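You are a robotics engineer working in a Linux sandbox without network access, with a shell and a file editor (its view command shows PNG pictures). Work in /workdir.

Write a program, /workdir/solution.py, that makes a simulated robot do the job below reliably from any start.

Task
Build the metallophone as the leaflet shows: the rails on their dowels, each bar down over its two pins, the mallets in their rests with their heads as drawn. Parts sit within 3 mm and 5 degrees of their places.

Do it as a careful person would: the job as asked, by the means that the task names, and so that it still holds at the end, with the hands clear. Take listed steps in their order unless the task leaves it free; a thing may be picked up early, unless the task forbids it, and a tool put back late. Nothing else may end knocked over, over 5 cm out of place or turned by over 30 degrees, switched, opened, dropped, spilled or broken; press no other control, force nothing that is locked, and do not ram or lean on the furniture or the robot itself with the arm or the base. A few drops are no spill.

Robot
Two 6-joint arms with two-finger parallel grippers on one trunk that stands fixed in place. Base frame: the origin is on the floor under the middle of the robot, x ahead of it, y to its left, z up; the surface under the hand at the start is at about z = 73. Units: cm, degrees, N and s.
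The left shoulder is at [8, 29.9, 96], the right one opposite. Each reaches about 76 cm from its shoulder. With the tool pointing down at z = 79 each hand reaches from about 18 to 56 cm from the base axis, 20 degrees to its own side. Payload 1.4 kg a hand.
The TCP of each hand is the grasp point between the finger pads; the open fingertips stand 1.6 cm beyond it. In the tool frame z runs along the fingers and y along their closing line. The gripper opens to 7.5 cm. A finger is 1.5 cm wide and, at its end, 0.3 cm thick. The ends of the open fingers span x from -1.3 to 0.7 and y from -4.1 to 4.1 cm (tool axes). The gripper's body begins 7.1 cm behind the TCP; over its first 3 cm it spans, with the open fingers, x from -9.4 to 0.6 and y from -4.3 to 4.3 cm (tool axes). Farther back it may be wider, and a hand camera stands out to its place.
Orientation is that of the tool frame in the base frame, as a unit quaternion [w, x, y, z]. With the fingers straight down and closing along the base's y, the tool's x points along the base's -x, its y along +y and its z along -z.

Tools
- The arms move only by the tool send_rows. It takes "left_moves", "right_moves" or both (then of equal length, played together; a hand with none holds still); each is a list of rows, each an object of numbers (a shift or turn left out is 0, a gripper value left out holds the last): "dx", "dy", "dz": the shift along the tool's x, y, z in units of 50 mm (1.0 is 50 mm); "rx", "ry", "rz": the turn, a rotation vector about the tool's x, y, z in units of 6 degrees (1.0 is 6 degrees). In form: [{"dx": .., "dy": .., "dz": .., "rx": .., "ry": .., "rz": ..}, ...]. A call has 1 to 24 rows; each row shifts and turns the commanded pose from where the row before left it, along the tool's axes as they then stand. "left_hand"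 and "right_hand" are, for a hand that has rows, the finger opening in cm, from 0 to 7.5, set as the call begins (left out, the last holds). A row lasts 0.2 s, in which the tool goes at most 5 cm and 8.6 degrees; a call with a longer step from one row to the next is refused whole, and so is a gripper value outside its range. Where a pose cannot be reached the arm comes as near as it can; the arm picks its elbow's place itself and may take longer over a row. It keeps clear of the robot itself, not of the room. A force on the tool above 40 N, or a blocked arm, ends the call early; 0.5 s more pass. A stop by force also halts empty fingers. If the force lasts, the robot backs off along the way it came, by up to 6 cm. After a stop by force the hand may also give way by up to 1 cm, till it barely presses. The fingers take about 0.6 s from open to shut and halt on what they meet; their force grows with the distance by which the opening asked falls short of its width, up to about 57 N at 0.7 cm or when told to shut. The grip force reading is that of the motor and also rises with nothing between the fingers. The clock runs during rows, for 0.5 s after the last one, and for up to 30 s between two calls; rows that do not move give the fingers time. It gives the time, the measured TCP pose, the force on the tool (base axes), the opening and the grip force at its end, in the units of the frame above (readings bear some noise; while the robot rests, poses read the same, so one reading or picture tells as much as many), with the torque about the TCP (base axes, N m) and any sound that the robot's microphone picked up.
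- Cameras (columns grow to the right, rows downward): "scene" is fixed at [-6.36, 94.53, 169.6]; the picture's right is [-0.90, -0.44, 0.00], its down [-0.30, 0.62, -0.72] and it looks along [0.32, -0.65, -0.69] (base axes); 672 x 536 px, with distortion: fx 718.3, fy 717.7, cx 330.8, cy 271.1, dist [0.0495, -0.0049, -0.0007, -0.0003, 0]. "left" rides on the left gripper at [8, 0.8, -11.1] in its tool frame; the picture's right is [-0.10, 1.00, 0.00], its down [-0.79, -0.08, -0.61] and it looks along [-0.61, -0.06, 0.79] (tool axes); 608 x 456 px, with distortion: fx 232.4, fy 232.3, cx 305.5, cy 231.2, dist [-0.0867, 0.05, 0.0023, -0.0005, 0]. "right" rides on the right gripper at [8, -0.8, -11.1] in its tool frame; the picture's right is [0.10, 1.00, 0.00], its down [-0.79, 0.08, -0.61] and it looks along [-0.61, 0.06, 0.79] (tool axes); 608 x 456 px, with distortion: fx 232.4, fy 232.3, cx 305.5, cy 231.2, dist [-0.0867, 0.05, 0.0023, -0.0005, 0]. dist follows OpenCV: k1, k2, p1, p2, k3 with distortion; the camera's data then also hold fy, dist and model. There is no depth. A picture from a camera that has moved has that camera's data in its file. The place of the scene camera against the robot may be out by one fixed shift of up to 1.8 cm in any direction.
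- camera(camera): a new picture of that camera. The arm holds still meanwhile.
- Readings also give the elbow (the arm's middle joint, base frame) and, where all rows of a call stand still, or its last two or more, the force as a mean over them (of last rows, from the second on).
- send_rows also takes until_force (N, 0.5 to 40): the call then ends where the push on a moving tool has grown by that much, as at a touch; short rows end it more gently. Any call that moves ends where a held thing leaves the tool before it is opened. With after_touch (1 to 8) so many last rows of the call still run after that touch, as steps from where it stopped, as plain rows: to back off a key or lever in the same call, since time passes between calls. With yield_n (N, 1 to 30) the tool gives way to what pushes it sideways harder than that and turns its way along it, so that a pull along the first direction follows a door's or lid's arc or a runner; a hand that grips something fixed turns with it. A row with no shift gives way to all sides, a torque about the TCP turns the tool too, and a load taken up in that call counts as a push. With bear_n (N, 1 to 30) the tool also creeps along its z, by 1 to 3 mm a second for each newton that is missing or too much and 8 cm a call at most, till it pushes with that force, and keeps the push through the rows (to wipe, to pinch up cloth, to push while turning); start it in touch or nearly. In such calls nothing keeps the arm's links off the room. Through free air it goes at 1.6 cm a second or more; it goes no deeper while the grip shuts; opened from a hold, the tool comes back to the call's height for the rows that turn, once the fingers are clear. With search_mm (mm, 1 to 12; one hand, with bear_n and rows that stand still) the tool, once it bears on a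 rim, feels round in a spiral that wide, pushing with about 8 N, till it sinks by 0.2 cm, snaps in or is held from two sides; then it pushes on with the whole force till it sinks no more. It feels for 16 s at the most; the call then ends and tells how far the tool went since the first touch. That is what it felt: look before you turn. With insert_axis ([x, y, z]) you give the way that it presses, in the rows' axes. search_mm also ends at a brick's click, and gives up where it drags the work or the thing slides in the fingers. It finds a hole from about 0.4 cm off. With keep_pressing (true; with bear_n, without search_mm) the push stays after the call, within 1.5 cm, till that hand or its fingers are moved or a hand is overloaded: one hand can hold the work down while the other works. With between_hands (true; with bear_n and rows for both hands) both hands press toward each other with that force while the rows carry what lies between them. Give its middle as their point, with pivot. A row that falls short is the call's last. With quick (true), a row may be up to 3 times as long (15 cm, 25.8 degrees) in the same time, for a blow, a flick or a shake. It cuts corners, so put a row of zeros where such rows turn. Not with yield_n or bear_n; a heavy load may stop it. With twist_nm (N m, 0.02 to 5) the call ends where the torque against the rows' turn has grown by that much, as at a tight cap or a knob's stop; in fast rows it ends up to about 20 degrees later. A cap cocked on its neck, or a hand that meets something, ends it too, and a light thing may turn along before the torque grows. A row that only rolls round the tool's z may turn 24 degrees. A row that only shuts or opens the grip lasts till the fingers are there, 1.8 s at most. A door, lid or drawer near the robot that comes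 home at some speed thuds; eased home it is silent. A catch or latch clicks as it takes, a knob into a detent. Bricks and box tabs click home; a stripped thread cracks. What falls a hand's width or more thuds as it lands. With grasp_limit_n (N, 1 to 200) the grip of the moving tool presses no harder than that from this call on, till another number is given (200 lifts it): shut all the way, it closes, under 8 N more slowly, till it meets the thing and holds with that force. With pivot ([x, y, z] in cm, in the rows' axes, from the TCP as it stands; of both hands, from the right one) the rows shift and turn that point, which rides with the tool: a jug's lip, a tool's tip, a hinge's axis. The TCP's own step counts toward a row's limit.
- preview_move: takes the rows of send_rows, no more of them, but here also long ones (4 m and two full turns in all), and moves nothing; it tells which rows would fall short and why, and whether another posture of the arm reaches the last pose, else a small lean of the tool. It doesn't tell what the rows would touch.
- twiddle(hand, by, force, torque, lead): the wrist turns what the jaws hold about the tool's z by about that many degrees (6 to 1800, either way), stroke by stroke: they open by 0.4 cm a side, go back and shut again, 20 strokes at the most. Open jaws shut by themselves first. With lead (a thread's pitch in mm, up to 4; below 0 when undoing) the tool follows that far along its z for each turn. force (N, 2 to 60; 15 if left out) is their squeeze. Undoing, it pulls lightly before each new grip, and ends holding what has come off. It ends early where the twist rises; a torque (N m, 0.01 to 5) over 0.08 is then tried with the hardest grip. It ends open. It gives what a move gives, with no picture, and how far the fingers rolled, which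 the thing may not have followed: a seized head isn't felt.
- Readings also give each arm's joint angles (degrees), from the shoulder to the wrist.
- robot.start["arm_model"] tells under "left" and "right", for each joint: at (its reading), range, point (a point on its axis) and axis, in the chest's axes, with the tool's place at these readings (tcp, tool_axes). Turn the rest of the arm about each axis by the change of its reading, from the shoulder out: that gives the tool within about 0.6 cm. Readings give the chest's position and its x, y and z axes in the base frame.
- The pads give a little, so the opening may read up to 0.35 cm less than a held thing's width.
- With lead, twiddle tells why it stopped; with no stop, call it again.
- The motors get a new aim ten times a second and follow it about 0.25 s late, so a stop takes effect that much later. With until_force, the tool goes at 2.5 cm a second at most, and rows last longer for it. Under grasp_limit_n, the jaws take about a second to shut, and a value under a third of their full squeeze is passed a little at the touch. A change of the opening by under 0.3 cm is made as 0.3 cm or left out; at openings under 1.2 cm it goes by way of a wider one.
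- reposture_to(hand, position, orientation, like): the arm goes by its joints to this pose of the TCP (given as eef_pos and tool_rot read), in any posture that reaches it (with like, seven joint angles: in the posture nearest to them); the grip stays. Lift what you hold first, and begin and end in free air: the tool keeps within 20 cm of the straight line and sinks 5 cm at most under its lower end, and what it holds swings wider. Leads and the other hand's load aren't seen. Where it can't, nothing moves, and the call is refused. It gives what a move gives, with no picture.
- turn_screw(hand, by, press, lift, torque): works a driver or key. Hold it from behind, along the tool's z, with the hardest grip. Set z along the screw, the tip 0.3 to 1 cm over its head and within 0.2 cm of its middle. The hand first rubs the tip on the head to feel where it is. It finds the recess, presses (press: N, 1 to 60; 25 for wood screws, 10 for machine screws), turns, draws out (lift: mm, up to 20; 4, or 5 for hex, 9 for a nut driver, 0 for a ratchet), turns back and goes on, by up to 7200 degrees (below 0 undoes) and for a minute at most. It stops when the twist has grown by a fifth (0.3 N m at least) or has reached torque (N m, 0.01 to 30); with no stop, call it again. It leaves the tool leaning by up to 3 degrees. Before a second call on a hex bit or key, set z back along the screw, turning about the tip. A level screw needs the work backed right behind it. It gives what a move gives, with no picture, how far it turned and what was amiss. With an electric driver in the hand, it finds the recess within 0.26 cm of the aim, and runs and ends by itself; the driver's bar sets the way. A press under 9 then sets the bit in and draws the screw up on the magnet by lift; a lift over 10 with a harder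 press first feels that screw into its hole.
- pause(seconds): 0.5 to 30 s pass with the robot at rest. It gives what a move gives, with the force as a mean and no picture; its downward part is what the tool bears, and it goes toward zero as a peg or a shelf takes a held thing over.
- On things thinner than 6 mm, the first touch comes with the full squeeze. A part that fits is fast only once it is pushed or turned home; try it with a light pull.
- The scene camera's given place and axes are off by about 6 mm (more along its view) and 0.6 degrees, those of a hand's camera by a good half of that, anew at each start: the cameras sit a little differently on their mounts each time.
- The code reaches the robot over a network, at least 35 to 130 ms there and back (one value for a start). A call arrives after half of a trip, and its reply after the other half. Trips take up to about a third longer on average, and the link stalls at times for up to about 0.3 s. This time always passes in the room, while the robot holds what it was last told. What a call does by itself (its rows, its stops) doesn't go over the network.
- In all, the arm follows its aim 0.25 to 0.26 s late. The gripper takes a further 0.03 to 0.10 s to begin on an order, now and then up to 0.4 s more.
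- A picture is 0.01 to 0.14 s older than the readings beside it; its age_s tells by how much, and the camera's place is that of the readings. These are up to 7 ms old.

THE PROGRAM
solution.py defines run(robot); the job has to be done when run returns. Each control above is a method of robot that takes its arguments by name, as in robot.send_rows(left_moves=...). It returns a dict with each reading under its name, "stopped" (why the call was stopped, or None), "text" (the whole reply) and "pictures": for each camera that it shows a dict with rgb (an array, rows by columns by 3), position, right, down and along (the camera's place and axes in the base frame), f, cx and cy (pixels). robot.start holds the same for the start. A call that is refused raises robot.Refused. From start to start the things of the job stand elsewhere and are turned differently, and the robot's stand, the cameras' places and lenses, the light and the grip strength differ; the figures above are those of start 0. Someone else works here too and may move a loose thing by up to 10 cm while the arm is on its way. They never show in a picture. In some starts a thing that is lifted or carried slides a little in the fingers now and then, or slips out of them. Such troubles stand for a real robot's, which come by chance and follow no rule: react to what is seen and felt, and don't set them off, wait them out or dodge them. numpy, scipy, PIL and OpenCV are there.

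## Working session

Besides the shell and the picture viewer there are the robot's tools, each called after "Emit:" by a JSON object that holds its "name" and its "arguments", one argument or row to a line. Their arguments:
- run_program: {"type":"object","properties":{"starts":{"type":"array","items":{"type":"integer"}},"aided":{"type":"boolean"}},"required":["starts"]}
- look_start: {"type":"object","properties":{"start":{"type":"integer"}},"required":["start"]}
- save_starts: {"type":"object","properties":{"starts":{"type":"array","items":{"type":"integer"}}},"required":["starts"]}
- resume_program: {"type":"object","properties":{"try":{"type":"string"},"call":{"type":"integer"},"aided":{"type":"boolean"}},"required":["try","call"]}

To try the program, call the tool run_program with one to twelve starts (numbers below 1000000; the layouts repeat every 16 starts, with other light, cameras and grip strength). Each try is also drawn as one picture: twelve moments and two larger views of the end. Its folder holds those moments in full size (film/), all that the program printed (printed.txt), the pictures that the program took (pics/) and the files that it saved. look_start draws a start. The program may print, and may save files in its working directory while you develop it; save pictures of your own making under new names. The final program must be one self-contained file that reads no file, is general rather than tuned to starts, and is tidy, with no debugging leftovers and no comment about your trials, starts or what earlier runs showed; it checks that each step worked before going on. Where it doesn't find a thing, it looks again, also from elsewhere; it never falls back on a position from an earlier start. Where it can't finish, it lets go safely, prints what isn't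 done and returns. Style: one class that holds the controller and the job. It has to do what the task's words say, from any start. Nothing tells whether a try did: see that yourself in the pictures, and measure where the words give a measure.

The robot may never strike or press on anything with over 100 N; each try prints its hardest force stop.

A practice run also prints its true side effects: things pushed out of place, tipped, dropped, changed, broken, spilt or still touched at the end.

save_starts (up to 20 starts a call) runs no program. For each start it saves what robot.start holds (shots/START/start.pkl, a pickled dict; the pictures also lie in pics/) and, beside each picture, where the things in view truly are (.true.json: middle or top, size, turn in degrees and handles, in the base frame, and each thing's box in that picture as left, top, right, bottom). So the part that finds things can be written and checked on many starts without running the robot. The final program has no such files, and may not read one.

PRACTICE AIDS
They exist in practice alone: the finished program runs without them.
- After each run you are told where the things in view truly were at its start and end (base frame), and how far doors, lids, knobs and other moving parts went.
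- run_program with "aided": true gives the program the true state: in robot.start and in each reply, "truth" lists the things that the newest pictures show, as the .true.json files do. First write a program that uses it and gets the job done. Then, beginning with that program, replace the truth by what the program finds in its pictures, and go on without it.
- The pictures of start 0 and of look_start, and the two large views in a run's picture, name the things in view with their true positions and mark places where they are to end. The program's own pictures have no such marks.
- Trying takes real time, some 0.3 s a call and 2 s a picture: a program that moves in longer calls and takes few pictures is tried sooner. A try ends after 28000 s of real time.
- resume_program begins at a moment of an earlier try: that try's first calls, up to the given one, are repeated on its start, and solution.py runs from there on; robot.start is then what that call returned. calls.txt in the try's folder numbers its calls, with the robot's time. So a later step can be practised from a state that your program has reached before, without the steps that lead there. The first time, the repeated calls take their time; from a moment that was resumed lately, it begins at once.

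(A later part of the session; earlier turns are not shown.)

```bash
cd /workdir && cat src/f_job.py
```

```text
    # ---- planning

    def places(self, part):
        """The free places of a part in the finished instrument: poses, each with a cost."""
        if part.kind == 'bar':
            pins = [max(apply(rail.pose, [(side * part.station, 0, FELT_TOP) for side in (1, -1)]),
                        key=lambda pin: pin[1] * part.station) for rail in self.rails]
            pose = spanning(*sorted(pins, key=lambda pin: pin[0]))
            return [(pose, 0), (pose @ turn(z=180), 40)]
        if part.kind == 'rail':
            found = [(self.box.pose @ spanning(*np.c_[ends, [RAIL_SEAT] * 2]) @ turn(z=flip), 5 * near)
                     for near, ends in enumerate(DOWELS) for flip in (0, 180)]
        else:
            found = [(self.box.pose @ level(*rest) @ turn(x=roll), 0) for rest in RESTS for roll in range(-50, 51, 10)]
        taken = [other.pose for other in self.parts if other.seated and other is not part and other.kind == part.kind]
        return [(pose, cost) for pose, cost in found if all(norm(pose[:2, 3] - t[:2, 3]) > 1.5 for t in taken)]

    def vacant(self, part):
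        """Those of a part's places in which no loose part lies."""
        loose = [other for other in self.standing(part, self.board, self.box) if not other.seated]
        return [(pose, cost) for pose, cost in self.places(part) if room(placed(pose, load_points(part)), loose) > 0.1]

    def stopovers(self, part, roll=0):
        """Poses on the bare board, clear of everything else, in which a part can be put down."""
        rest, things, poses = lying(part, 0, 0, 0, [posed(self.board, shift(10))], roll), self.standing(part), []
        for x, y, yaw in grid(np.arange(-14, -5, 2), np.arange(-16, 17, 4), range(0, 360, 30)):
            points = apply(level(x, y, 0.9, yaw), grid(np.linspace(-part.half, part.half, 25), (-1, 1), [0]))
            if points[:, 0].min() > -17 and room(np.c_[points, np.full(50, 0.8)], things) > 0:
                poses.append(level(x, y, 0, yaw) @ rest)
        return poses

    def strain(self, arm, tools):
        """Roughly what it costs the arm to hold these poses and to rise from them; inf beyond reach."""
        usual = np.mean([moment.joints for moment in arm.moments] or [arm.joints], axis=0)
        tools = tools @ inv(self.reading_error(arm, usual)[0])
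        gap = np.minimum(*(leeway(joints_at(arm.hand, self.anchor @ shift(z=rise) @ tools)) for rise in (0, 4)))
        return np.where(gap > 0, 0.04 * np.maximum(0, 12 - gap) ** 2 + 3 * np.abs(tools[..., 2, 1]), np.inf)

    def hindrance(self, arm, part, pose, way, extra, loosely=False):
        """What it costs to bring the hand, opened by so much extra, down to a part at this pose; inf if it can't
        be done. Loosely, the hand may stay as much higher as its fingertips need to keep off the board."""
        tool, width = pose @ way.tool, way.width
        key = (arm.hand, extra, tool.tobytes())
        if key not in self.hindrances:
            things, hand = self.standing(part) + [posed(part, pose)], placed(tool, hand_points(width + extra))
            lift = max(0, -hand[:, 2].min()) * loosely
            gap = min(self.off_platform(shift(z=rise), hand) for rise in (0, 4))
            self.hindrances[key] = np.inf
            if (gap > -0.3 and all(room(hand + (0, 0, lift + rise, 0), things) > -0.05 for rise in (0, 1, 2.5))
                    and room(placed(shift(z=lift) @ tool, hand_points(width)), things[:-1]) > -0.05
                    and all(leeway(self.aim(arm, shift(z=rise) @ tool)) > 1.5 for rise in (0, 3.5))):
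                hidden = not self.in_view(arm, tool, bearings(part, pose) - (0.7, 0, 0))
                self.hindrances[key] = 3 * beyond_board(hand) + 3 * lift + 5 * max(0, 1 - gap) + 30 * hidden
        return self.hindrances[key]

    def plan(self, part, start, ends, arms, ways, final=True):
        """The cheapest move of a part from start to one of the ends (pose, cost); None if there is none."""
        poses, tools = np.array([pose for pose, _ in ends]), np.array([way.tool for way in ways])
        held = arms[0].load is part and len(ways) == 1
        costs = np.full((len(arms), len(ways), len(ends)), np.inf)
        for a, arm in enumerate(arms):
            first = np.array([way.cost for way in ways]) + (0 if held else self.strain(arm, start @ tools))
            able = np.isfinite(first)
            costs[a, able] = (first[able, None] + [cost for _, cost in ends]
                              + self.strain(arm, poses @ tools[able, None]))
        checked, extras = set(), {}
        while np.isfinite(costs.min()):
            a, w = np.unravel_index(costs.min(2).argmin(), costs.shape[:2])
            arm, way, e = arms[a], ways[w], costs[a, w].argmin()
            if not held and (a, w) not in extras:
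                tight = np.isinf(self.hindrance(arm, part, start, way, 1.4))
                extras[a, w] = 0.7 if tight else 1.4
                costs[a, w] += self.hindrance(arm, part, start, way, extras[a, w]) + 12 * tight
            elif (a, w, e) not in checked:
                checked.add((a, w, e))
                costs[a, w, e] += self.hindrance(arm, part, poses[e], way, 0.9, not final)
            else:
                return SimpleNamespace(arm=arm, way=way, extra=extras.get((a, w)), end=poses[e], number=e,
                                       cost=costs[a, w, e], final=final)

    def route(self, part, holder=None):
        """The next move of a part: to its place if that is cheap enough, else to a stopover from which it is.
        One that lies rolled over is only picked up."""
        self.hindrances = {}
        quarter = 0 if holder else quarters(part, part.pose)
        ways, places = ways_to_grasp(part, quarter), self.vacant(part)
        for way, missed in itertools.product(ways, part.missed):
            way.cost += 8 * np.exp(-norm(twist(inv(missed) @ way.tool) * (1, 1, 1, 4, 4, 4)) ** 2 / 2)
        if quarter:
            return self.plan(part, part.pose, [(part.pose, 0)], self.arms, ways)
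        if not places:
            return None
        means = ([holder], [present_way(holder)]) if holder else (self.arms, ways)
        direct = self.plan(part, part.pose, places, *means)
        if direct and direct.cost < STOPOVER_COST + 2:
            return direct
        ways = [way for way in ways if way.flush or part.kind != 'bar']
        poses, tools = np.array(self.stopovers(part)), np.array([way.tool for way in ways])
        onward = np.full(len(poses), np.inf)
        for arm in self.arms if len(poses) else ():
            last = (self.strain(arm, np.array([pose for pose, _ in places]) @ tools[:, None])
                    + [cost for _, cost in places]).min(1) + [way.cost for way in ways]
            onward = np.minimum(onward, (self.strain(arm, poses[:, None] @ tools) + last).min(1))
        checked = set()
        while np.isfinite(onward).any():
            usable = np.flatnonzero(onward < onward.min() + 15)
            move = self.plan(part, part.pose, list(zip(poses[usable], onward[usable] + STOPOVER_COST)), *means, False)
            if not move:
                onward[usable] = np.inf
            elif direct and direct.cost <= move.cost:
                break
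            elif usable[move.number] in checked:
                return move
            else:
                checked.add(usable[move.number])
                then = self.plan(part, move.end, places, self.arms, ways)
                onward[usable[move.number]] = then.cost if then else np.inf
        return direct

    def shove(self, bar):
        """A short drag of a bar along its ground to where there is room to grasp it; None if there is none."""
        things, roll = self.standing(bar), 90 * quarters(bar, bar.pose)
        sheet = placed(bar.pose, grid(np.linspace(-bar.half, bar.half, 45), np.linspace(-1.1, 1.1, 9), [0.25], [0]))
        least = min(room(sheet, things) - 0.05, 0.05)
        low = lying(bar, *bar.pose[:2, 3], heading(bar.pose), things, roll)
        for distance, way in grid((2.2, 1.3, 3.2), (0, 180, 90, 270, 45, 135, 225, 315)):
            step = level(0, 0, 0, heading(bar.pose) + way)[:3, 0] * distance
            end = shift(*step) @ bar.pose
            rest = lying(bar, *end[:2, 3], heading(end), things, roll)
            if (all(room(placed(shift(*share * step), sheet), things) > least for share in np.linspace(0.2, 1, 5))
                    and (bearings(bar, low) - bearings(bar, rest))[:, 2].max() < 0.6
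                    and self.plan(bar, end, [(end, 0)], self.arms, ways_to_grasp(bar, roll // 90))):
                return self.plan(bar, bar.pose, [(end, 0)], self.arms, ways_to_drag(bar))

    def meeting(self, giver, taker):
        """A pose in the air at which the taker can get the giver's part by its top, and the way; or None."""
        part, held = giver.load, inv(giver.grip)
        turns = np.array([turn(z=yaw) @ turn(y=pitch) @ turn(x=roll) for yaw, pitch, roll
                          in grid(range(0, 360, 30), range(-90, 91, 30), range(0, 360, 15))])
        poses = inv(self.anchor) @ shift(36, 0, 95) @ turns

        def effort(arm, tool):
            tools = poses @ tool
            apart = SIDES[arm.hand] * (self.anchor @ tools @ (-4.4, 0, -16.6, 1))[:, 1]
            return (self.strain(arm, tools) + self.strain(arm, tools @ shift(z=-6)) + 2 * np.maximum(0, 12 - apart)
                    + 20 * np.maximum(0, tools[:, 2, 2] + 0.2))

        first, giving, choices = effort(giver, held), placed(held, hand_points(giver.opening)), []
        for way in ways_to_grasp(part):
            if not way.flush and abs(way.tool[2, 1]) < 0.01 and abs(way.tool[2, 0]) < 0.6:
                costs = first + effort(taker, way.tool) + 0.3 * way.cost
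                choices.append((costs.min(), poses[costs.argmin()], way))
        for cost, pose, way in sorted(choices, key=lambda choice: choice[0]):
            taking = placed(way.tool, np.vstack([hand_points(way.width + extra) for extra in (0, 2)]))
            gaps = norm(giving[:, None, :3] - taking[:, :3], axis=2) - giving[:, 3:] - taking[:, 3]
            if np.isfinite(cost) and gaps.min() > 0.7:
                return pose, way

    # ---- handling

    def recheck(self, arm, part):
        """Looks whether a part lies about where it was, and notes its pose."""
        view = self.look(arm, part)
        if not view:
            return False
        fit = self.inspect(view, part, part.pose, spread(np.array([0.4, 0.3, 0.2]), np.array([3, 2, 2])))
        seen = fit and fit.score > 0.68 - 0.1 * (quarters(part, part.pose) % 2) - 0.025 * min(part.searches, 4)
        if seen:
            part.pose = self.settled(view, part, fit)
        return seen

    def holding(self, arm):
        return arm.opening > max(present_way(arm).width - 0.6, 0.12)

    def watch(self, arm):
        """Looks at the part in the hand, and notes how it sits there. Tells whether that is seen."""
        part = arm.load
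        if not self.holding(arm):
            return False
        view = self.picture(arm)
        oriented = self.orient(arm, view)
        tool, best = view.pose @ inv(arm.mount), None
        for cm, degrees, enough in ((0.15, 1, 0.72), (0.6, 5, 0.6), (1.5, 18, 0)):
            doubt = spread(np.array([cm, 0.1, cm]), np.array([1 + degrees / 6, degrees, 1 + degrees / 12]))
            fit = self.inspect(view, part, tool @ arm.grip, doubt, tool @ shift(z=1))
            if fit and (not best or fit.score > best.score + 0.08 and fit.met.sum() > best.met.sum()):
                best = fit
            if best and best.score > enough:
                break
        if best and best.score > 0.45:
            arm.grip = inv(tool) @ best.pose
        part.pose = tool @ arm.grip
        return oriented and bool(best) and best.score > 0.45

    def approach(self, part, move, opening):
        """Brings the hand just over a part, watching whether it still lies as it did. Tells if the hand is there."""
        arm, planned = move.arm, part.pose
        if not self.travel(arm, shift(z=4) @ planned @ move.way.tool, opening):
            return False
        for tries, gap in enumerate((2, 1.4, 1.4, 1.4)):
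            if not self.recheck(arm, part):
                self.find(part)
                return False
            goal = shift(z=gap) @ part.pose @ move.way.tool
            if (norm(bearings(part, part.pose) - bearings(part, planned), axis=1).max() > 0.6
                    or part.pose[:3, 2] @ planned[:3, 2] < 0.98 and part.kind != 'mallet'
                    or not self.come_down(arm, goal)):
                return False
            amiss = np.abs((inv(goal) @ self.tool(arm))[:3, 3])
            if tries and amiss[0] < 0.4 and amiss[1] < move.extra / 5 + 0.04 * tries:
                return abs(arm.opening - opening) < 0.35
        return False

    def pick(self, part, move):
        """Takes hold of a part and lifts it. Tells whether it is in the hand."""
        arm, way = move.arm, move.way
        if not self.approach(part, move, way.width + move.extra):
            return False
        grasp = shift(z=-0.3 * way.flush) @ part.pose @ way.tool
        self.sink(arm, self.tool(arm)[2, 3] - grasp[2, 3])
        if not self.shut(arm, part, way):
            self.let_go(arm, way.width + move.extra)
            part.missed.append(way.tool)
            return False
        part.seated, part.moves = False, part.moves + 1
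        self.sink(arm, -3, pace=0.5)
        self.watch(arm)
        return self.holding(arm)

    def drag(self, bar, move):
        """Presses the shut fingertips on a bar, and draws it along."""
        arm, step = move.arm, (move.end - bar.pose)[:3, 3]
        if self.approach(bar, move, 0):
            self.sink(arm, self.tool(arm)[2, 3] - apply(bar.pose, (0, 0, BAR_TOP / 2))[2] - FINGER_END + 0.6)
            start = self.tool(arm)
            for _ in range(2):
                self.nudge(arm, shift(*(step - (self.tool(arm) - start)[:3, 3]) * (1, 1, 0)))
            self.sink(arm, -4, pace=0.5)

    def shut(self, arm, part, way):
        """Shuts the fingers on a part. Tells whether they stop at its width."""
        self.play(arm, [], opening=0, rest=4)
        if -0.35 < arm.opening - way.width < 0.08:
            arm.load, arm.grip = part, gripped(part, way.tool)
        return arm.load is part

    def hand_over(self, giver):
        """Passes a part that is held by the wrong side to the other hand. Gives the arm that then has it."""
        part, taker = giver.load, next(arm for arm in self.arms if arm is not giver)
        meeting = self.meeting(giver, taker)
        part.missed.append(inv(giver.grip))
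        if not (meeting and self.travel(giver, meeting[0] @ inv(giver.grip))):
            return giver
        (pose, way), taker.parked = meeting, False
        near = self.transfer(taker, pose @ way.tool @ shift(z=-9), part.width + 2)
        for gap, cm, degrees in ((5, 1, 4), (2.5, 0.4, 2), (0.5, 0.3, 1.5), (-0.15, 0.2, 1)):
            fit = near and self.holding(giver) and self.inspect(self.picture(taker), part, pose, spread(cm, degrees))
            near = fit and fit.score > 0.5
            if near:
                pose = fit.pose
                near = self.nudge(taker, pose @ way.tool @ shift(z=-gap) @ inv(self.tool(taker)), pace=0.6)
        keeper, other = (taker, giver) if near and self.shut(taker, part, way) else (giver, taker)
        other.load = None
        self.play(other, [], opening=min(other.opening + 2, WIDEST), rest=3)
        self.nudge(other, shift(*-7 * self.tool(other)[:3, 2]), pace=1)
        self.park(other)
        return keeper

    def let_go(self, arm, opening):
        """Opens the fingers this far and draws them up."""
        self.play(arm, [], opening=opening, rest=3)
        arm.load = None
        self.sink(arm, -3.5, pace=0.6)

    def offsets(self, part, goal):
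        """How far to the side of its goal a part's worse end is, and how high its two ends are over it."""
        off = bearings(part, part.pose) - bearings(part, goal)
        return norm(off[:, :2], axis=1).max(), off[:, 2]

    def line_up(self, arm, place):
        """Brings the part in the hand just over this place on the box. Tells whether it is there."""
        part = arm.load
        for tries, gap in enumerate((0.9, 0.35, 0.35, 0.35, 0.35)):
            goal = shift(z=part.travel + gap) @ self.box.pose @ place
            if not (self.come_down(arm, goal @ inv(arm.grip)) and self.watch(arm)):
                return False
            if tries and self.offsets(part, self.box.pose @ place)[0] < part.play + 0.02 * tries:
                break
        return True

    def lower(self, arm, place):
        """Lowers the part in the hand into its place and centres it there, step by step under the camera.
        Tells whether it got there."""
        part, overtravel, circled = arm.load, 0, False
        for step in range(9):
            goal, slack = self.box.pose @ place, 0.012 * step
            aside, heights = self.offsets(part, goal)
            down = heights.min() < 0.28 + slack and heights.max() < 0.45 * part.travel + slack
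            if down and aside < 0.08 + slack:
                return True
            if step and heights.max() > 1.05:       # an end rides on its pin or dowel
                if circled or aside > 0.45:
                    return False
                circled = self.sink(arm, 0.1, circling=0.4)
            elif overtravel > 1.8 or step and aside > 0.45:
                return False
            else:
                height = heights.mean() if down else max(0.12, heights.mean() - 1.1)
                self.nudge(arm, level(*goal[:3, 3] + (0, 0, height), heading(goal))
                           @ inv(level(*part.pose[:3, 3], heading(part.pose))))
                overtravel += heights.mean() - height
            if not self.watch(arm):
                return False
            overtravel -= heights.mean() - self.offsets(part, goal)[1].mean()
        return self.in_place(part)

    def seat(self, arm, place):
        """Takes the part in the hand into this place on the box. Tells whether it sits there."""
        part = arm.load
        if not self.travel(arm, shift(z=part.travel + 2) @ self.box.pose @ place @ inv(arm.grip)):
            return False
        for _ in range(4):
            if not (self.watch(arm) and self.line_up(arm, place)):
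                return False
            if self.lower(arm, place):
                return True
            self.sink(arm, self.offsets(part, self.box.pose @ place)[1].min() - part.travel - 2, pace=0.4)
        return False

    def lay_down(self, arm, pose):
        """Sets the part in the hand down on the board. Tells whether it lies there."""
        if not self.travel(arm, shift(z=3.5) @ pose @ inv(arm.grip)):
            return False
        self.watch(arm)
        return (self.holding(arm) and self.come_down(arm, shift(z=1.6) @ pose @ inv(arm.grip))
                and self.sink(arm, placed(self.tool(arm), self.bulk(arm))[:, 2].min() + 0.1))

    def in_place(self, part):
        """Whether a part, as last seen, sits in one of its places."""
        return any(aside < min(0.19 + 0.02 * part.moves, 0.27) and np.abs(heights).max() < 0.3
                   for aside, heights in (self.offsets(part, goal) for goal, _ in self.places(part)))

    def examine(self, view, part, goal):
        """The fit of a part near its place, lying flat unless the picture speaks against that; or None."""
        free = self.inspect(view, part, goal, spread(np.array([0.3, 0.2, 0.3]), 2))
        if not free or free.score < 0.55:
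            return None
        flat = self.inspect(view, part, goal, spread(np.array([0.15, 0.1, 0.01]), np.array([0.05, 0.05, 0.7])))
        return flat if flat and flat.score > free.score - 0.04 else free

    def confirm(self, view, part, place):
        """Looks for a part at this place on the box, and notes whether it sits there. Tells if it is seen."""
        fit = view and self.examine(view, part, self.box.pose @ place)
        if fit:
            part.pose = fit.pose
            part.seated = self.in_place(part)
        return bool(fit)

    def deliver(self, arm):
        """Takes the part in the hand to its place, or to a stopover, and lets go of it there."""
        part = arm.load
        for _ in range(3):
            move = self.holding(arm) and self.route(part, arm)
            if not move:
                break
            place = inv(self.box.pose) @ move.end
            if self.seat(arm, place) if move.final else self.lay_down(arm, move.end):
                self.let_go(arm, part.width + 0.9)
                part.pose = move.end
                if not (move.final and self.confirm(self.look(arm, part), part, place) or self.recheck(arm, part)):
                    self.find(part)
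                return
        self.abandon(arm)

    def put_down(self, arm):
        """Frees the hand. A part that is still held is set down on the board first."""
        part = arm.load
        if self.holding(arm):
            poses = self.stopovers(part, 90 * quarters(part, DOWN @ arm.grip))
            ends = [(pose, 0.1 * norm(pose[:3, 3] - part.pose[:3, 3])) for pose in poses]
            self.hindrances = {}
            move = ends and self.plan(part, part.pose, ends, [arm], [present_way(arm)], final=False)
            if not (move and self.lay_down(arm, move.end)) and self.holding(arm):
                self.sink(arm, placed(self.tool(arm), self.bulk(arm))[:, 2].min(), until_force=6)
        part.pose = self.tool(arm) @ arm.grip
        self.let_go(arm, part.width + 1.4)

    def abandon(self, arm):
        """Frees the hand, and finds the part again."""
        part = arm.load
        self.put_down(arm)
        self.find(part)

    # ---- the job

    def install(self, part):
        """Makes a few attempts to get one part into its place."""
        for _ in range(5):
            if part.seated or part.pose is None and not self.find(part):
                return
            part.seated = self.in_place(part)
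            if part.seated or not self.vacant(part):
                return
            move, rolled = self.route(part), quarters(part, part.pose)
            if not move:
                move = part.kind == 'bar' and self.shove(part)
                if move:
                    self.drag(part, move)
                if not (self.find(part) and move):
                    return
            elif not self.pick(part, move):
                if move.arm.load:
                    self.abandon(move.arm)
            elif rolled:
                self.abandon(self.hand_over(move.arm))
            else:
                self.deliver(move.arm)

    def complete(self, stage):
        """Goes round these parts till they all sit in their places. Tells whether they do."""
        for _, part in itertools.product(range(4), stage):
            self.install(part)
        return all(part.seated for part in stage)

    def review(self):
        """Looks the instrument over from several sides, and notes which parts don't sit in their places."""
        views = [self.look_at(apply(self.box.pose, (x, y, 3)), pitch=pitch)
                 for x, y, pitch in ((2, 8, 0), (-5, 0, -20), (-5, 0, 20), (2, -8, 0))]
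        for part in self.parts[2:]:
            if part.seated:
                goal = min((goal for goal, _ in self.places(part)), key=lambda goal: norm(goal - part.pose))
                fits = [fit for fit in (self.examine(view, part, goal) for view in views if view) if fit]
                fits.sort(key=lambda fit: fit.score * fit.met.sum() ** 0.3, reverse=True)
                if not fits:
                    part.seated = self.find(part) and self.in_place(part)
                for fit in fits[:2 if part.kind == 'mallet' else 1]:
                    if part.seated:
                        part.pose = fit.pose
                        part.seated = self.in_place(part)

    def assemble(self):
        """Rails, bars and mallets, in that order; what the review finds amiss is done again."""
        self.rails.sort(key=lambda rail: 99 if rail.pose is None else -rail.pose[0, 3])
        for _ in range(3):
            if not all(self.complete(stage) for stage in (self.rails, self.bars, self.mallets)):
                return
            self.review()
            if all(part.seated for part in self.parts):
                return

    def build(self):
        try:
            if self.survey():
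                self.assemble()
            else:
                print('The work board was not found.')
        except (self.robot.Refused, ValueError) as trouble:
            print('The work was broken off:', trouble)
            self.start_afresh()
        for arm in self.arms:
            if arm.load:
                self.put_down(arm)
            self.park(arm)
        missing = [part.name for part in self.parts if not part.seated]
        print('Not in place: ' + ', '.join(missing) + '.' if missing else 'The metallophone is built.')


def run(robot):
    Metallophone(robot).build()
```

```bash
cd /workdir && cat dev/trace.py && cat dev/devlog.py && cat dev/t25.py && sed -n '/mallet/,$p' runs/025_start75/printed.txt | tail -90 | cut -c1-190
```

```text
# ======== development only
import pickle,time,traceback
LINES=[];LAST=[None];_mt=match_things
def match_things(*a):
    LAST[0]=_mt(*a);return LAST[0]
class Dev(Metallophone):
    def brief(s):
        import collections
        return dict(collections.Counter(w for l in LINES for w in('CIRCLE','LOWER FAILED','SEAT FAILED','PICK FAILED','TRAVEL FAILED','ABANDON','HANDED','FIND','BOX MOVED','locate failed','NONE','STOP','ROUTE','DRAG','tight','!!','DROPPED') if w in l))
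    def say(s,*a):LINES.append(' '.join(map(str,a)));print('%3d %4.0f'%(len(s.robot.log),s.robot.last['clock']),*a)
    def picture(s,arm):
        v=super().picture(arm);v.n=len(s.robot.log);v.checks=[];s.view=v;return v
    def locate(s,arm,view,things,slack=0.):
        before=view.pose;ok=super().locate(arm,view,things,slack);f=LAST[0]
        d=deg(twist(inv(before@inv(arm.mount))@view.pose@inv(arm.mount)))
        view.note='cam %.2f/%d d%.2f/%.1f'%(f.score,f.met.sum(),norm(d[:3]),norm(d[3:])) if f else 'cam none'
        if not ok:s.say('   locate failed',arm.hand,view.note)
        view.things=things
        return ok
    def follow_box(s,view,things):
        b=s.box.pose;f=super().follow_box(view,things)
        view.note=getattr(view,'note','')+(' box %.2f %s'%(f.score,'%.1f,%.1f,%.1f'%(10*s.box.pose[0,3]-58,10*s.box.pose[1,3],heading(s.box.pose))) if f else '')
        if norm(b-s.box.pose)>.1:s.say('   BOX MOVED',view.note)
        return f
    def install(s,part):
        if not part.seated:s.dump()
        return super().install(part)
    def dump(s):
        pickle.dump({k:v for k,v in vars(s).items() if k not in('robot','view','hindrances','survey','carrying')},open('state%03d.pkl'%len(s.robot.log),'wb'))
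    def examine(s,view,part,goal):
        f=super().examine(view,part,goal)
        if s.reviewing and f:s.notes.setdefault(id(part),[]).append('%.2f/%d %s'%(f.score,f.met.sum(),((bearings(part,f.pose)-bearings(part,goal))*10).ravel().round(1)[[0,1,3,4,2,5] if part.kind=='mallet' else [0,1,2]]))
        return f
    reviewing=False
    def review(s):
        s.dump();s.reviewing=True;s.notes={};super().review();s.reviewing=False
        for p in s.parts[2:]:s.say('review',p.name,p.seated,' | '.join(s.notes.get(id(p),[])))
    def look_at(s,*a,**k):
        v=super().look_at(*a,**k)
        if v and s.reviewing:s.say(' view',v.note);s.snap()
        return v
    def snap(s):
        v=s.view
        if v.pose is None:return
        e=outline(v,getattr(v,'things',[s.board]),s.standing()+[a.load for a in s.arms if a.load])
        show(v,[(e.points,np.ones(9999))]+[(f.edges.points*0+apply(np.eye(4),f.edges.points),f.met*.0+(f.met>.5)) for p,f in v.checks[-1:]],'o%03d.jpg'%v.n)
    def chk(s):
        return ' '.join('%.2f'%f.score+('/%.2f'%f.colour if hasattr(f,'colour') else '') for p,f in s.view.checks[-3:])
    def watch(s,arm):
        g=arm.grip;ok=super().watch(arm);d=deg(twist(arm.grip@inv(g)));p=arm.load
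        m=''
        if getattr(s,'goal',None) is not None:m='off '+str(((bearings(p,p.pose)-bearings(p,s.box.pose@s.goal))*10).ravel().round(1))
        s.say('  watch',ok,'w%.2f'%arm.opening,getattr(s.view,'note',''),s.chk(),'slip %.2f/%.1f'%(norm(arm.grip[:3,3]-g[:3,3]),norm(d[3:])),m,'F%.0f'%norm(s.robot.last[arm.hand+'_ft_force']));s.snap();return ok
    def recheck(s,arm,part):
        b=part.pose;ok=super().recheck(arm,part)
        s.say('  recheck',ok,getattr(s.view,'note',''),s.chk(),deg(twist(inv(b)@part.pose)));s.snap();return ok
    def confirm(s,view,part,goal):
        ok=super().confirm(view,part,goal);s.say('  confirm',part.name,ok,part.seated,getattr(s.view,'note',''),s.chk(),((bearings(part,part.pose)-bearings(part,s.box.pose@goal))*10).ravel().round(1));s.snap();return ok
    def guesses(s,view,part,**k):
        g=super().guesses(view,part,**k)
        if not k:s.say('  guesses',view.n,view.note,' | '.join('%.2f %s@%.0f'%(f.merit,f.pose[:3,3].round(1),banking(f.pose)) for f in g[:3]))
        return g
    def settled(s,view,part,fit,**a):
        p=super().settled(view,part,fit,**a);part.merit=getattr(fit,'merit',0)
        if hasattr(fit,'merit'):s.say('  spot',part.name,'%.2f'%fit.merit,p[:3,3],'%.0f'%heading(p),'slope %.0f bank %.0f'%(np.degrees(np.arcsin(p[2,0])),banking(p)),view.n)
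        return p
    def drag(s,bar,move):
        s.say('DRAG',(move.end-bar.pose)[:3,3],move.arm.hand);super().drag(bar,move)
    def shut(s,arm,part,way):
        d=(inv(part.pose@way.tool)@s.tool(arm))[:3,3];ok=super().shut(arm,part,way)
        s.say('  shut',ok,arm.opening,'amiss',d,'flush'*way.flush);return ok
    def find(s,part):
        s.say('FIND',part.name,None if part.pose is None else part.pose[:3,3]);ok=super().find(part)
        if not ok:s.say(' NOT FOUND')
        return ok
    def meeting(s,a,b):
        t=time.process_time();m=super().meeting(a,b)
        if m:s.say('MEETING',s.aim(a,m[0]@inv(a.grip)).round(),s.aim(b,m[0]@m[1].tool).round(),m[1].tool[:3,3],'%.0fs'%(time.process_time()-t))
        else:s.say('MEETING NONE')
        return m
    handing=False
    def hand_over(s,a):
        s.handing=True;b=super().hand_over(a);s.handing=False;s.say('HANDED',b is not a,b.opening);return b
    def inspect(s,view,part,pose,*a):
        f=super().inspect(view,part,pose,*a)
        if f:view.checks.append((part,f))
        if s.handing and f:s.say('   sees %.2f/%d'%(f.score,f.met.sum()),deg(f.twist));s.snap()
        return f
    def abandon(s,arm):
        s.say('ABANDON' if s.holding(arm) else 'DROPPED',arm.opening);return super().abandon(arm)
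    def route(s,part,holder=None):
        t=time.process_time();m=super().route(part,holder)
        if m:
            T=part.pose@m.way.tool;E=m.end@m.way.tool;tilt=lambda T:np.degrees(np.arccos(-T[2,2]))
            s.say('ROUTE' if not holder else ' route',part.name,m.arm.hand,'final' if m.final else 'STOP %s %.0f'%(m.end[:3,3],heading(m.end)),'c%.0f t%.0f/%.0f l%.0f/%.0f'%(m.cost,tilt(T),tilt(E),leeway(s.aim(m.arm,T)),leeway(s.aim(m.arm,E))),'flush'*m.way.flush,'tight'*(m.extra==.7),'%.0fs'%(time.process_time()-t))
        else:s.say('ROUTE',part.name,'NONE','%.0fs'%(time.process_time()-t))
        return m
    def seat(s,arm,goal):
        s.goal=goal;ok=super().seat(arm,goal);s.goal=None
        if not ok:s.say(' SEAT FAILED')
        return ok
    def pick(s,part,move):
        ok=super().pick(part,move)
        if not ok:s.say(' PICK FAILED',move.arm.opening)
        return ok
    def sink(s,arm,depth,**o):
        if o.get('circling'):s.say('  CIRCLE')
        return super().sink(arm,depth,**o)
    def lower(s,arm,place):
        s.say('  lower');ok=super().lower(arm,place)
        if not ok:s.say('  LOWER FAILED')
        return ok
    def travel(s,arm,tool,opening=None):
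        ok=super().travel(arm,tool,opening)
        if not ok:s.say('  TRAVEL FAILED',tool[:3,3])
        return ok
def run(robot):
    robot=Spy(robot);s=Dev(robot)
    try:main(s)
    except Exception:traceback.print_exc();print(traceback.format_exc())
    finally:
        pickle.dump((robot.start,robot.log),open('log.pkl','wb'))
        print(' '*1500+'\nBRIEF',s.brief());print('calls',len(robot.log),'pictures',sum(k=='camera' for k,_,_ in robot.log),'clock',robot.last['clock'])
def main(s):s.build()
def restore(s,path):
    old=pickle.load(open(path,'rb'));new={p.name:p for p in s.parts}
    for p in old['parts']:vars(p).update({k:v for k,v in vars(new[p.name]).items() if k not in('pose','seated','merit','moves','missed','searches')})
    for a,b in zip(old['arms'],s.arms):
        for k,v in vars(b).items():vars(a).setdefault(k,v)
    vars(s).update(old);s.survey=lambda:True;s.take_in(s.robot.start)
def loose(s):
    for a in s.arms:a.sent=a.read;a.parked=False
class Spy:
    """dev only: records calls"""
    def __init__(s,robot):s.r=robot;s.start=robot.start;s.Refused=robot.Refused;s.log=[];s.last=robot.start
    def __getattr__(s,k):
        f=getattr(s.r,k)
        def call(**a):
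            rep=f(**a);s.log.append((k,a,rep))
            if k!='camera':s.last=rep
            if rep.get('stopped') or 'out of reach' in rep['text']:LINES.append('!!');print('   !!',len(s.log),rep.get('stopped'),rep['text'][:200].replace('\n',' '))
            return rep
        return call
def show(view,fits,name,z=2):
    im=cv2.resize(view.rgb.astype(np.uint8),None,fx=z,fy=z,interpolation=cv2.INTER_CUBIC)
    for f in fits:
        if f is None:continue
        for u,m in zip(project(view,f[0]),f[1]):
            cv2.circle(im,tuple(np.round((u+.5)*z-.5).astype(int)),1,(0,0,255) if m>.5 else (255,0,255),-1)
    cv2.imwrite(name,im[:,:,::-1])
np.set_printoptions(suppress=True,linewidth=200,precision=2)
def deg(t):return np.r_[t[:3],np.degrees(t[3:])]
# t25.py RUN STATE PARTINDEX n n n : spot a part in logged pictures
from lib import *
g=load();dev(g);globals().update({k:v for k,v in g.items() if not k.startswith('__')})
import os;os.chdir('/tmp')
def make(run,n):
    R=Replay(run);s=Dev(Spy(R));restore(s,glob.glob(f'/workdir/runs/{run}*')[0]+'/state%03d.pkl'%n);return R,s
def view_at(R,s,n,*but):
    k,a,r=R.rec[n-1]
    if k!='camera':return None
    arm=s.arms[a['camera']=='right'];m=n-1
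    while R.rec[m][0]=='camera':m-=1
    s.take_in(R.rec[m][2]);R.i=n-1
    return s.look(arm,*but)
if __name__=='__main__':
  R,s=make(sys.argv[1],int(sys.argv[2]));part=s.parts[int(sys.argv[3])];ims=[]
  for n in map(int,sys.argv[4:]):
    part.pose=None;v=view_at(R,s,n)
    if not v:continue
    t=time.time();print(n,s.spot(v,part),'%.1fs'%(time.time()-t))
    for p,f in sorted(v.checks,key=lambda c:-getattr(c[1],'merit',0))[:4]:print('    %.2f/%.2f@%.0f'%(f.score,getattr(f,'colour',0),banking(f.pose)),f.pose[:3,3],'%.0f'%heading(f.pose))
    f=max(v.checks,key=lambda c:getattr(c[1],'merit',0),default=(0,None))[1]
    im=draw(g,v,[(f.edges.points,f.met)] if f else [],1);cv2.putText(im,str(n),(5,25),0,.8,(255,255,0),2);ims.append(im[:,:,::-1])
  while len(ims)%2:ims.append(ims[0]*0)
  cv2.imwrite('/workdir/v/b.png',np.vstack([np.hstack(ims[i:i+2]) for i in range(0,len(ims),2)]))
475  851 review teal bar True 0.86/53 [0.9 0.4 0. ] | 0.83/114 [1.1 0.7 0. ] | 0.81/116 [0.8 0.7 0. ] | 0.86/54 [1.1 0.9 0. ]
475  851 review blue bar True 0.85/54 [-0.1 -0.1 -0. ] | 0.84/57 [ 0.  -0.2  0. ] | 0.77/60 [-0.6 -0.1 -0. ] | 0.83/77 [-0.1  0.1  0. ]
475  851 review purple bar True 0.85/45 [ 0.3  1.  -0. ] | 0.86/23 [ 0.7  0.5 -0. ] | 0.71/34 [0.2 0.6 0. ] | 0.81/99 [ 0.5  1.5 -0. ]
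475  851 review pink bar True 0.79/78 [ 0.9  0.6 -0. ] | 0.82/29 [1.  0.3 0. ] | 0.81/33 [0.8 0.3 0. ] | 0.86/48 [1.2 0.8 0. ]
475  851 review mallet False 0.81/87 [ 0.4  0.   1.9  0.  -0.  -0. ] | 0.81/89 [0.7 0.8 4.  0.7 1.6 3.6] | 0.84/92 [0.4 0.5 4.8 0.4 2.2 6.4] | 0.82/68 [ 1.  -0.3  3.9 -0.3 -0.   0. ]
475  851 review mallet True 0.82/91 [-0.5  0.7  0.6  0.7  0.   0. ] | 0.83/92 [-0.1  0.8  1.   0.8  0.   0. ] | 0.81/87 [0.5 0.9 2.2 0.9 0.  0. ] | 0.83/92 [-0.2  1.1  1.   1.1  0.   0. ]
475  851 ROUTE mallet right final c0 t12/10 l26/25   0s
478  865   recheck True cam 0.72/814 d0.18/0.2 box 0.72 0.2,-0.4,-0.0 0.72 [ 0.09 -0.05 -0.05  0.15  1.15  0.82]
480  868   recheck True cam 0.71/708 d0.08/0.1 box 0.71 0.2,-0.3,-0.1 0.70 [-0.01  0.04  0.04  0.18  0.23 -0.35]
483  875   shut True 0.56 amiss [-0.19  0.03 -0.11] 
485  877   watch True w0.56 cam 0.72/717 d0.09/0.1 box 0.72 0.2,-0.3,-0.1 0.76 slip 0.19/1.0  F1
485  877  route mallet right final c0 t12/10 l26/24   0s
487  880   watch True w0.56 cam 0.73/757 d0.08/0.1 box 0.72 0.2,-0.3,-0.1 0.66 0.66 slip 0.06/0.4 off [ 1.4  1.  30.   0.5  1.  31.8] F1
489  883   watch True w0.56 cam 0.71/645 d0.03/0.1 box 0.71 0.2,-0.3,-0.1 0.77 slip 0.04/0.1 off [-1.3 -0.6 13.7 -2.  -0.6 13.8] F1
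491  886   watch True w0.56 cam 0.71/601 d0.06/0.1 box 0.70 0.2,-0.3,-0.1 0.78 slip 0.01/0.0 off [ 0.8 -1.7 10.7  1.3 -1.7 10.3] F1
493  888   watch True w0.56 cam 0.71/612 d0.02/0.1 box 0.71 0.2,-0.3,-0.1 0.77 slip 0.02/0.1 off [ 0.5 -0.2 10.3  0.1 -0.2 10.2] F1
493  888   lower
495  891   watch True w0.56 cam 0.71/585 d0.03/0.0 box 0.71 0.2,-0.3,-0.1 0.79 slip 0.03/0.1 off [1.  0.9 6.  0.5 0.9 6.4] F3
497  893   watch True w0.56 cam 0.72/586 d0.04/0.1 box 0.71 0.2,-0.3,-0.1 0.71 0.72 slip 0.03/0.2 off [0.9 0.9 5.9 1.  0.9 6.1] F5
499  895   watch True w0.56 cam 0.70/552 d0.02/0.1 box 0.69 0.2,-0.3,-0.1 0.78 slip 0.12/0.7 off [-0.1  0.8  0.6  0.2  0.8  2.7] F5
502  900   confirm mallet True False cam 0.71/655 d0.06/0.0 box 0.70 0.2,-0.3,-0.1 0.66 0.64 [-0.   0.  -0.   2.6 -0.  -0. ]
502  900 ROUTE mallet right final c0 t10/10 l25/25   0s
505  903   recheck True cam 0.72/810 d0.14/0.2 box 0.72 0.3,-0.3,-0.1 0.70 0.68 [-0.01 -0.03 -0.    0.   -0.    0.1 ]
507  906   recheck True cam 0.73/669 d0.12/0.1 box 0.72 0.3,-0.3,-0.1 0.69 0.68 [ 0.01  0.08  0.   -0.   -0.   -0.4 ]
510  913   shut True 0.56 amiss [0.09 0.12 0.01] 
512  915   watch True w0.56 cam 0.72/660 d0.08/0.0 box 0.71 0.3,-0.3,-0.1 0.72 slip 0.18/1.2  F1
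512  915  route mallet right final c0 t9/10 l23/25   0s
514  917   watch True w0.56 cam 0.72/711 d0.11/0.1 box 0.71 0.3,-0.3,-0.1 0.71 0.70 slip 0.07/0.5 off [-0.6  1.5 27.2 -1.8  1.5 26.7] F2
516  920   watch True w0.56 cam 0.72/656 d0.16/0.2 box 0.71 0.3,-0.3,-0.1 0.77 slip 0.04/0.2 off [-0.1  0.1 16.1 -0.7  0.1 16.4] F3
518  923   watch True w0.56 cam 0.71/590 d0.04/0.1 box 0.71 0.3,-0.3,-0.1 0.79 slip 0.02/0.1 off [-1.3 -1.4  9.5 -1.2 -1.4  9.1] F1
520  926   watch True w0.56 cam 0.71/599 d0.03/0.1 box 0.71 0.3,-0.2,-0.1 0.78 slip 0.02/0.0 off [ 0.1  1.4  9.6 -0.   1.4 10. ] F2
522  929   watch True w0.56 cam 0.70/603 d0.02/0.1 box 0.70 0.3,-0.2,-0.1 0.78 slip 0.00/0.1 off [ 1.8 -0.2 10.5  1.6 -0.2 10.9] F1
524  932   watch True w0.56 cam 0.71/602 d0.03/0.0 box 0.71 0.3,-0.3,-0.1 0.74 slip 0.04/0.2 off [-0.8 -0.1  9.9 -0.9 -0.1 10.1] F1
524  932   lower
526  934   watch True w0.56 cam 0.71/556 d0.04/0.1 box 0.71 0.3,-0.3,-0.1 0.77 slip 0.01/0.1 off [-1.   0.2  2.7 -1.1  0.2  2.6] F1
528  936   watch True w0.56 cam 0.70/544 d0.04/0.0 box 0.70 0.3,-0.3,-0.1 0.79 slip 0.02/0.1 off [-1.3 -0.3  1.6 -1.2 -0.3  1.1] F4
530  938   watch True w0.56 cam 0.71/540 d0.08/0.1 box 0.70 0.4,-0.3,-0.1 0.80 slip 0.04/0.3 off [-0.9  0.1  0.  -0.2  0.1 -0.7] F1
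533  942   confirm mallet True True cam 0.71/703 d0.03/0.1 box 0.71 0.4,-0.3,-0.1 0.72 0.71 [-0.4 -0.2 -0.   2.  -0.2 -0. ]
536  952  view cam 0.75/1586 d0.13/0.1 box 0.72 0.4,-0.3,-0.1
538  955  view cam 0.79/1860 d0.06/0.1 box 0.76 0.4,-0.2,-0.1
540  960  view cam 0.74/1758 d0.05/0.1 box 0.70 0.4,-0.3,-0.1
542  965  view cam 0.78/1554 d0.13/0.2 box 0.76 0.4,-0.2,-0.0
542  965 review red bar True 0.82/48 [-0.6 -0.9 -0. ] | 0.84/55 [-0.6 -0.5 -0. ] | 0.81/65 [-1.1 -0.5 -0. ] | 0.78/103 [-0.8 -0.9 -0. ]
542  965 review orange bar True 0.66/30 [-0.2  0.4  0. ] | 0.71/77 [ 0.3 -0.  -0. ]
542  965 review yellow bar True 0.73/24 [1.2 0.4 0. ] | 0.69/41 [0.8 0.3 0. ] | 0.69/48 [1.4 0.7 0. ]
542  965 review green bar True 0.85/60 [ 0.6 -0.1  0. ] | 0.84/116 [0.6 0.  0. ] | 0.74/110 [ 0.1 -0.1  0. ] | 0.83/55 [0.6 0.3 0. ]
542  965 review teal bar True 0.86/54 [1.1 0.3 0. ] | 0.83/112 [1.3 0.6 0. ] | 0.81/118 [0.9 0.6 0. ] | 0.85/54 [1.1 0.9 0. ]
542  965 review blue bar True 0.85/55 [-0.2 -0.2 -0. ] | 0.84/57 [ 0.3 -0.3  0. ] | 0.79/62 [-0.5 -0.2  0. ] | 0.83/95 [-0.1  0.1  0. ]
542  965 review purple bar True 0.84/63 [ 0.5  1.  -0. ] | 0.86/14 [0.8 0.5 0. ] | 0.70/31 [-0.   0.5 -0. ] | 0.79/96 [ 0.4  1.5 -0. ]
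542  965 review pink bar True 0.79/86 [ 1.2  0.7 -0. ] | 0.82/26 [1.2 0.3 0. ] | 0.84/35 [0.5 0.2 0. ] | 0.85/47 [1.2 0.7 0. ]
542  965 review mallet False 0.79/86 [ 0.1  0.5  2.5  0.4 -0.  -0. ] | 0.83/92 [-0.   1.   4.3  0.9  1.9  4.4] | 0.84/92 [-0.3  0.7  5.2  0.5  2.   6.5] | 0.80/61 [ 0.5  0.1  4.1  0.1 -0.   
542  965 review mallet True 0.82/90 [-0.1  0.7  1.   0.7 -0.   0. ] | 0.81/90 [-0.   0.9  1.1  0.9  0.   0. ] | 0.80/86 [0.5 0.6 2.4 0.7 0.  0. ] | 0.83/92 [-0.1  1.   1.1  1.   0.   0. ]
542  965 ROUTE mallet right final c0 t12/10 l26/25   0s
545  980   recheck True cam 0.72/815 d0.11/0.2 box 0.71 0.4,-0.2,-0.0 0.70 [ 0.06 -0.12 -0.04  0.13  1.6   1.11]
547  983   recheck True cam 0.71/714 d0.05/0.1 box 0.71 0.4,-0.2,-0.0 0.71 [ 0.01  0.1   0.03  0.14 -0.3  -0.65]
550  990   shut True 0.56 amiss [0.03 0.05 0.01] 
552  992   watch True w0.56 cam 0.72/717 d0.06/0.1 box 0.71 0.4,-0.2,-0.1 0.71 0.73 slip 0.06/0.2  F0
552  992  route mallet right final c0 t13/10 l27/25   0s
554  995   watch True w0.56 cam 0.72/756 d0.08/0.2 box 0.72 0.4,-0.2,-0.0 0.66 0.67 slip 0.03/0.1 off [ 1.7  1.7 31.7  2.7  1.7 33.8] F1
556  998   watch True w0.56 cam 0.71/618 d0.04/0.0 box 0.70 0.4,-0.2,-0.0 0.77 slip 0.16/1.0 off [-1.8 -1.5 13.8 -3.7 -1.5 13.6] F2
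558 1001   watch True w0.56 cam 0.71/620 d0.02/0.1 box 0.71 0.4,-0.2,-0.0 0.80 slip 0.06/0.4 off [-0.3  0.3 12.9 -1.   0.3 13.5] F0
560 1004   watch True w0.56 cam 0.70/591 d0.04/0.1 box 0.70 0.4,-0.2,-0.1 0.77 slip 0.02/0.0 off [ 1.1  0.3 10.1  1.2  0.3 10.1] F2
562 1006   watch True w0.56 cam 0.71/600 d0.05/0.0 box 0.70 0.4,-0.2,-0.1 0.76 slip 0.03/0.2 off [ 0.5  1.2 10.8 -0.   1.2 10.8] F1
562 1006   lower
564 1009   watch True w0.56 cam 0.71/556 d0.02/0.1 box 0.70 0.4,-0.2,-0.1 0.77 slip 0.09/0.6 off [-1.6  1.2  1.7 -1.8  1.2  3.5] F2
566 1011   watch True w0.56 cam 0.70/550 d0.21/0.2 box 0.70 0.5,-0.2,-0.1 0.80 slip 0.07/0.4 off [-1.6  1.5  0.4 -1.4  1.5  2.9] F4
568 1013   watch True w0.56 cam 0.71/555 d0.05/0.0 box 0.70 0.5,-0.2,-0.1 0.80 slip 0.02/0.1 off [-1.6  1.6  0.1 -1.3  1.6  2.9] F3
570 1014   watch True w0.56 cam 0.70/551 d0.03/0.0 box 0.69 0.5,-0.2,-0.1 0.80 slip 0.01/0.1 off [-1.   1.3  0.1 -1.8  1.3  2.8] F2
572 1016   watch True w0.56 cam 0.70/549 d0.02/0.1 box 0.70 0.5,-0.2,-0.1 0.79 slip 0.02/0.1 off [-0.6  0.9  0.2 -1.2  0.9  2.8] F3
574 1018   watch True w0.56 cam 0.70/549 d0.02/0.1 box 0.70 0.5,-0.2,-0.1 0.74 slip 0.02/0.1 off [-0.6  1.   0.1 -1.4  1.   2.8] F3
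576 1020   watch True w0.56 cam 0.70/543 d0.04/0.1 box 0.70 0.5,-0.2,-0.1 0.75 slip 0.05/0.3 off [-0.3  0.9  0.1 -0.3  0.9  3.2] F3
579 1024   confirm mallet True True cam 0.71/652 d0.09/0.1 box 0.71 0.5,-0.2,-0.1 0.78 0.77 [-0.2  1.3  0.  -1.   1.3  0. ]
582 1034  view cam 0.76/1607 d0.10/0.1 box 0.73 0.5,-0.2,-0.1
584 1038  view cam 0.80/1910 d0.05/0.1 box 0.77 0.5,-0.2,-0.1
586 1042  view cam 0.75/1762 d0.01/0.1 box 0.71 0.5,-0.2,-0.0
588 1047  view cam 0.78/1560 d0.10/0.2 box 0.76 0.5,-0.2,-0.0
588 1047 review red bar True 0.82/48 [-0.4 -0.8 -0. ] | 0.81/51 [-0.3 -0.4 -0. ] | 0.81/63 [-1.2 -0.7 -0. ] | 0.77/100 [-0.8 -0.9 -0. ]
588 1047 review orange bar True 0.61/32 [-0.3  0.3  0. ] | 0.69/74 [ 0.4 -0.   0. ]
588 1047 review yellow bar True 0.80/31 [1.4 0.5 0. ] | 0.69/41 [0.5 0.3 0. ] | 0.71/49 [1.2 0.5 0. ]
588 1047 review green bar True 0.86/61 [ 0.6 -0.1  0. ] | 0.84/115 [0.5 0.  0. ] | 0.72/107 [-0.1 -0.1  0. ] | 0.84/55 [0.4 0.2 0. ]
588 1047 review teal bar True 0.85/53 [1.3 0.5 0. ] | 0.83/112 [1.2 0.6 0. ] | 0.83/119 [0.6 0.7 0. ] | 0.86/54 [1.2 0.9 0. ]
588 1047 review blue bar True 0.85/55 [-0.1 -0.2  0. ] | 0.84/56 [-0.1 -0.2  0. ] | 0.80/62 [-0.8 -0.1 -0. ] | 0.83/85 [-0.1  0.1  0. ]
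588 1047 review purple bar True 0.85/53 [ 0.6  1.  -0. ] | 0.78/17 [ 0.3  0.6 -0. ] | 0.69/30 [-0.   0.8 -0. ] | 0.82/102 [0.1 1.4 0. ]
588 1047 review pink bar True 0.79/72 [ 1.4  0.5 -0.1] | 0.81/26 [1.4 0.3 0. ] | 0.81/33 [0.5 0.1 0. ] | 0.85/48 [1.3 0.7 0. ]
588 1047 review mallet True 0.78/87 [ 0.3  0.9 -0.5  0.9 -0.  -0. ] | 0.82/91 [0.2 0.7 0.1 0.7 0.  0. ] | 0.83/87 [0.5 1.  0.4 1.  0.  0. ] | 0.82/60 [ 0.5  1.1 -0.1  1.1 -0.  -0. ]
588 1047 review mallet False 0.82/91 [-0.2  0.8  0.9  0.8 -0.  -0. ] | 0.83/92 [-0.1  0.8  1.1  0.8  0.   0. ] | 0.84/91 [0.2 0.9 2.  0.9 0.  0. ] | 0.83/92 [-0.1  1.   1.   1.  -0.   0. ]
Not in place: mallet.
                                                                                                                                                                                              
BRIEF {'ROUTE': 19, 'FIND': 1, 'PICK FAILED': 2, 'STOP': 2, 'CIRCLE': 1, 'LOWER FAILED': 2}
calls 589 pictures 242 clock 1056.6
```

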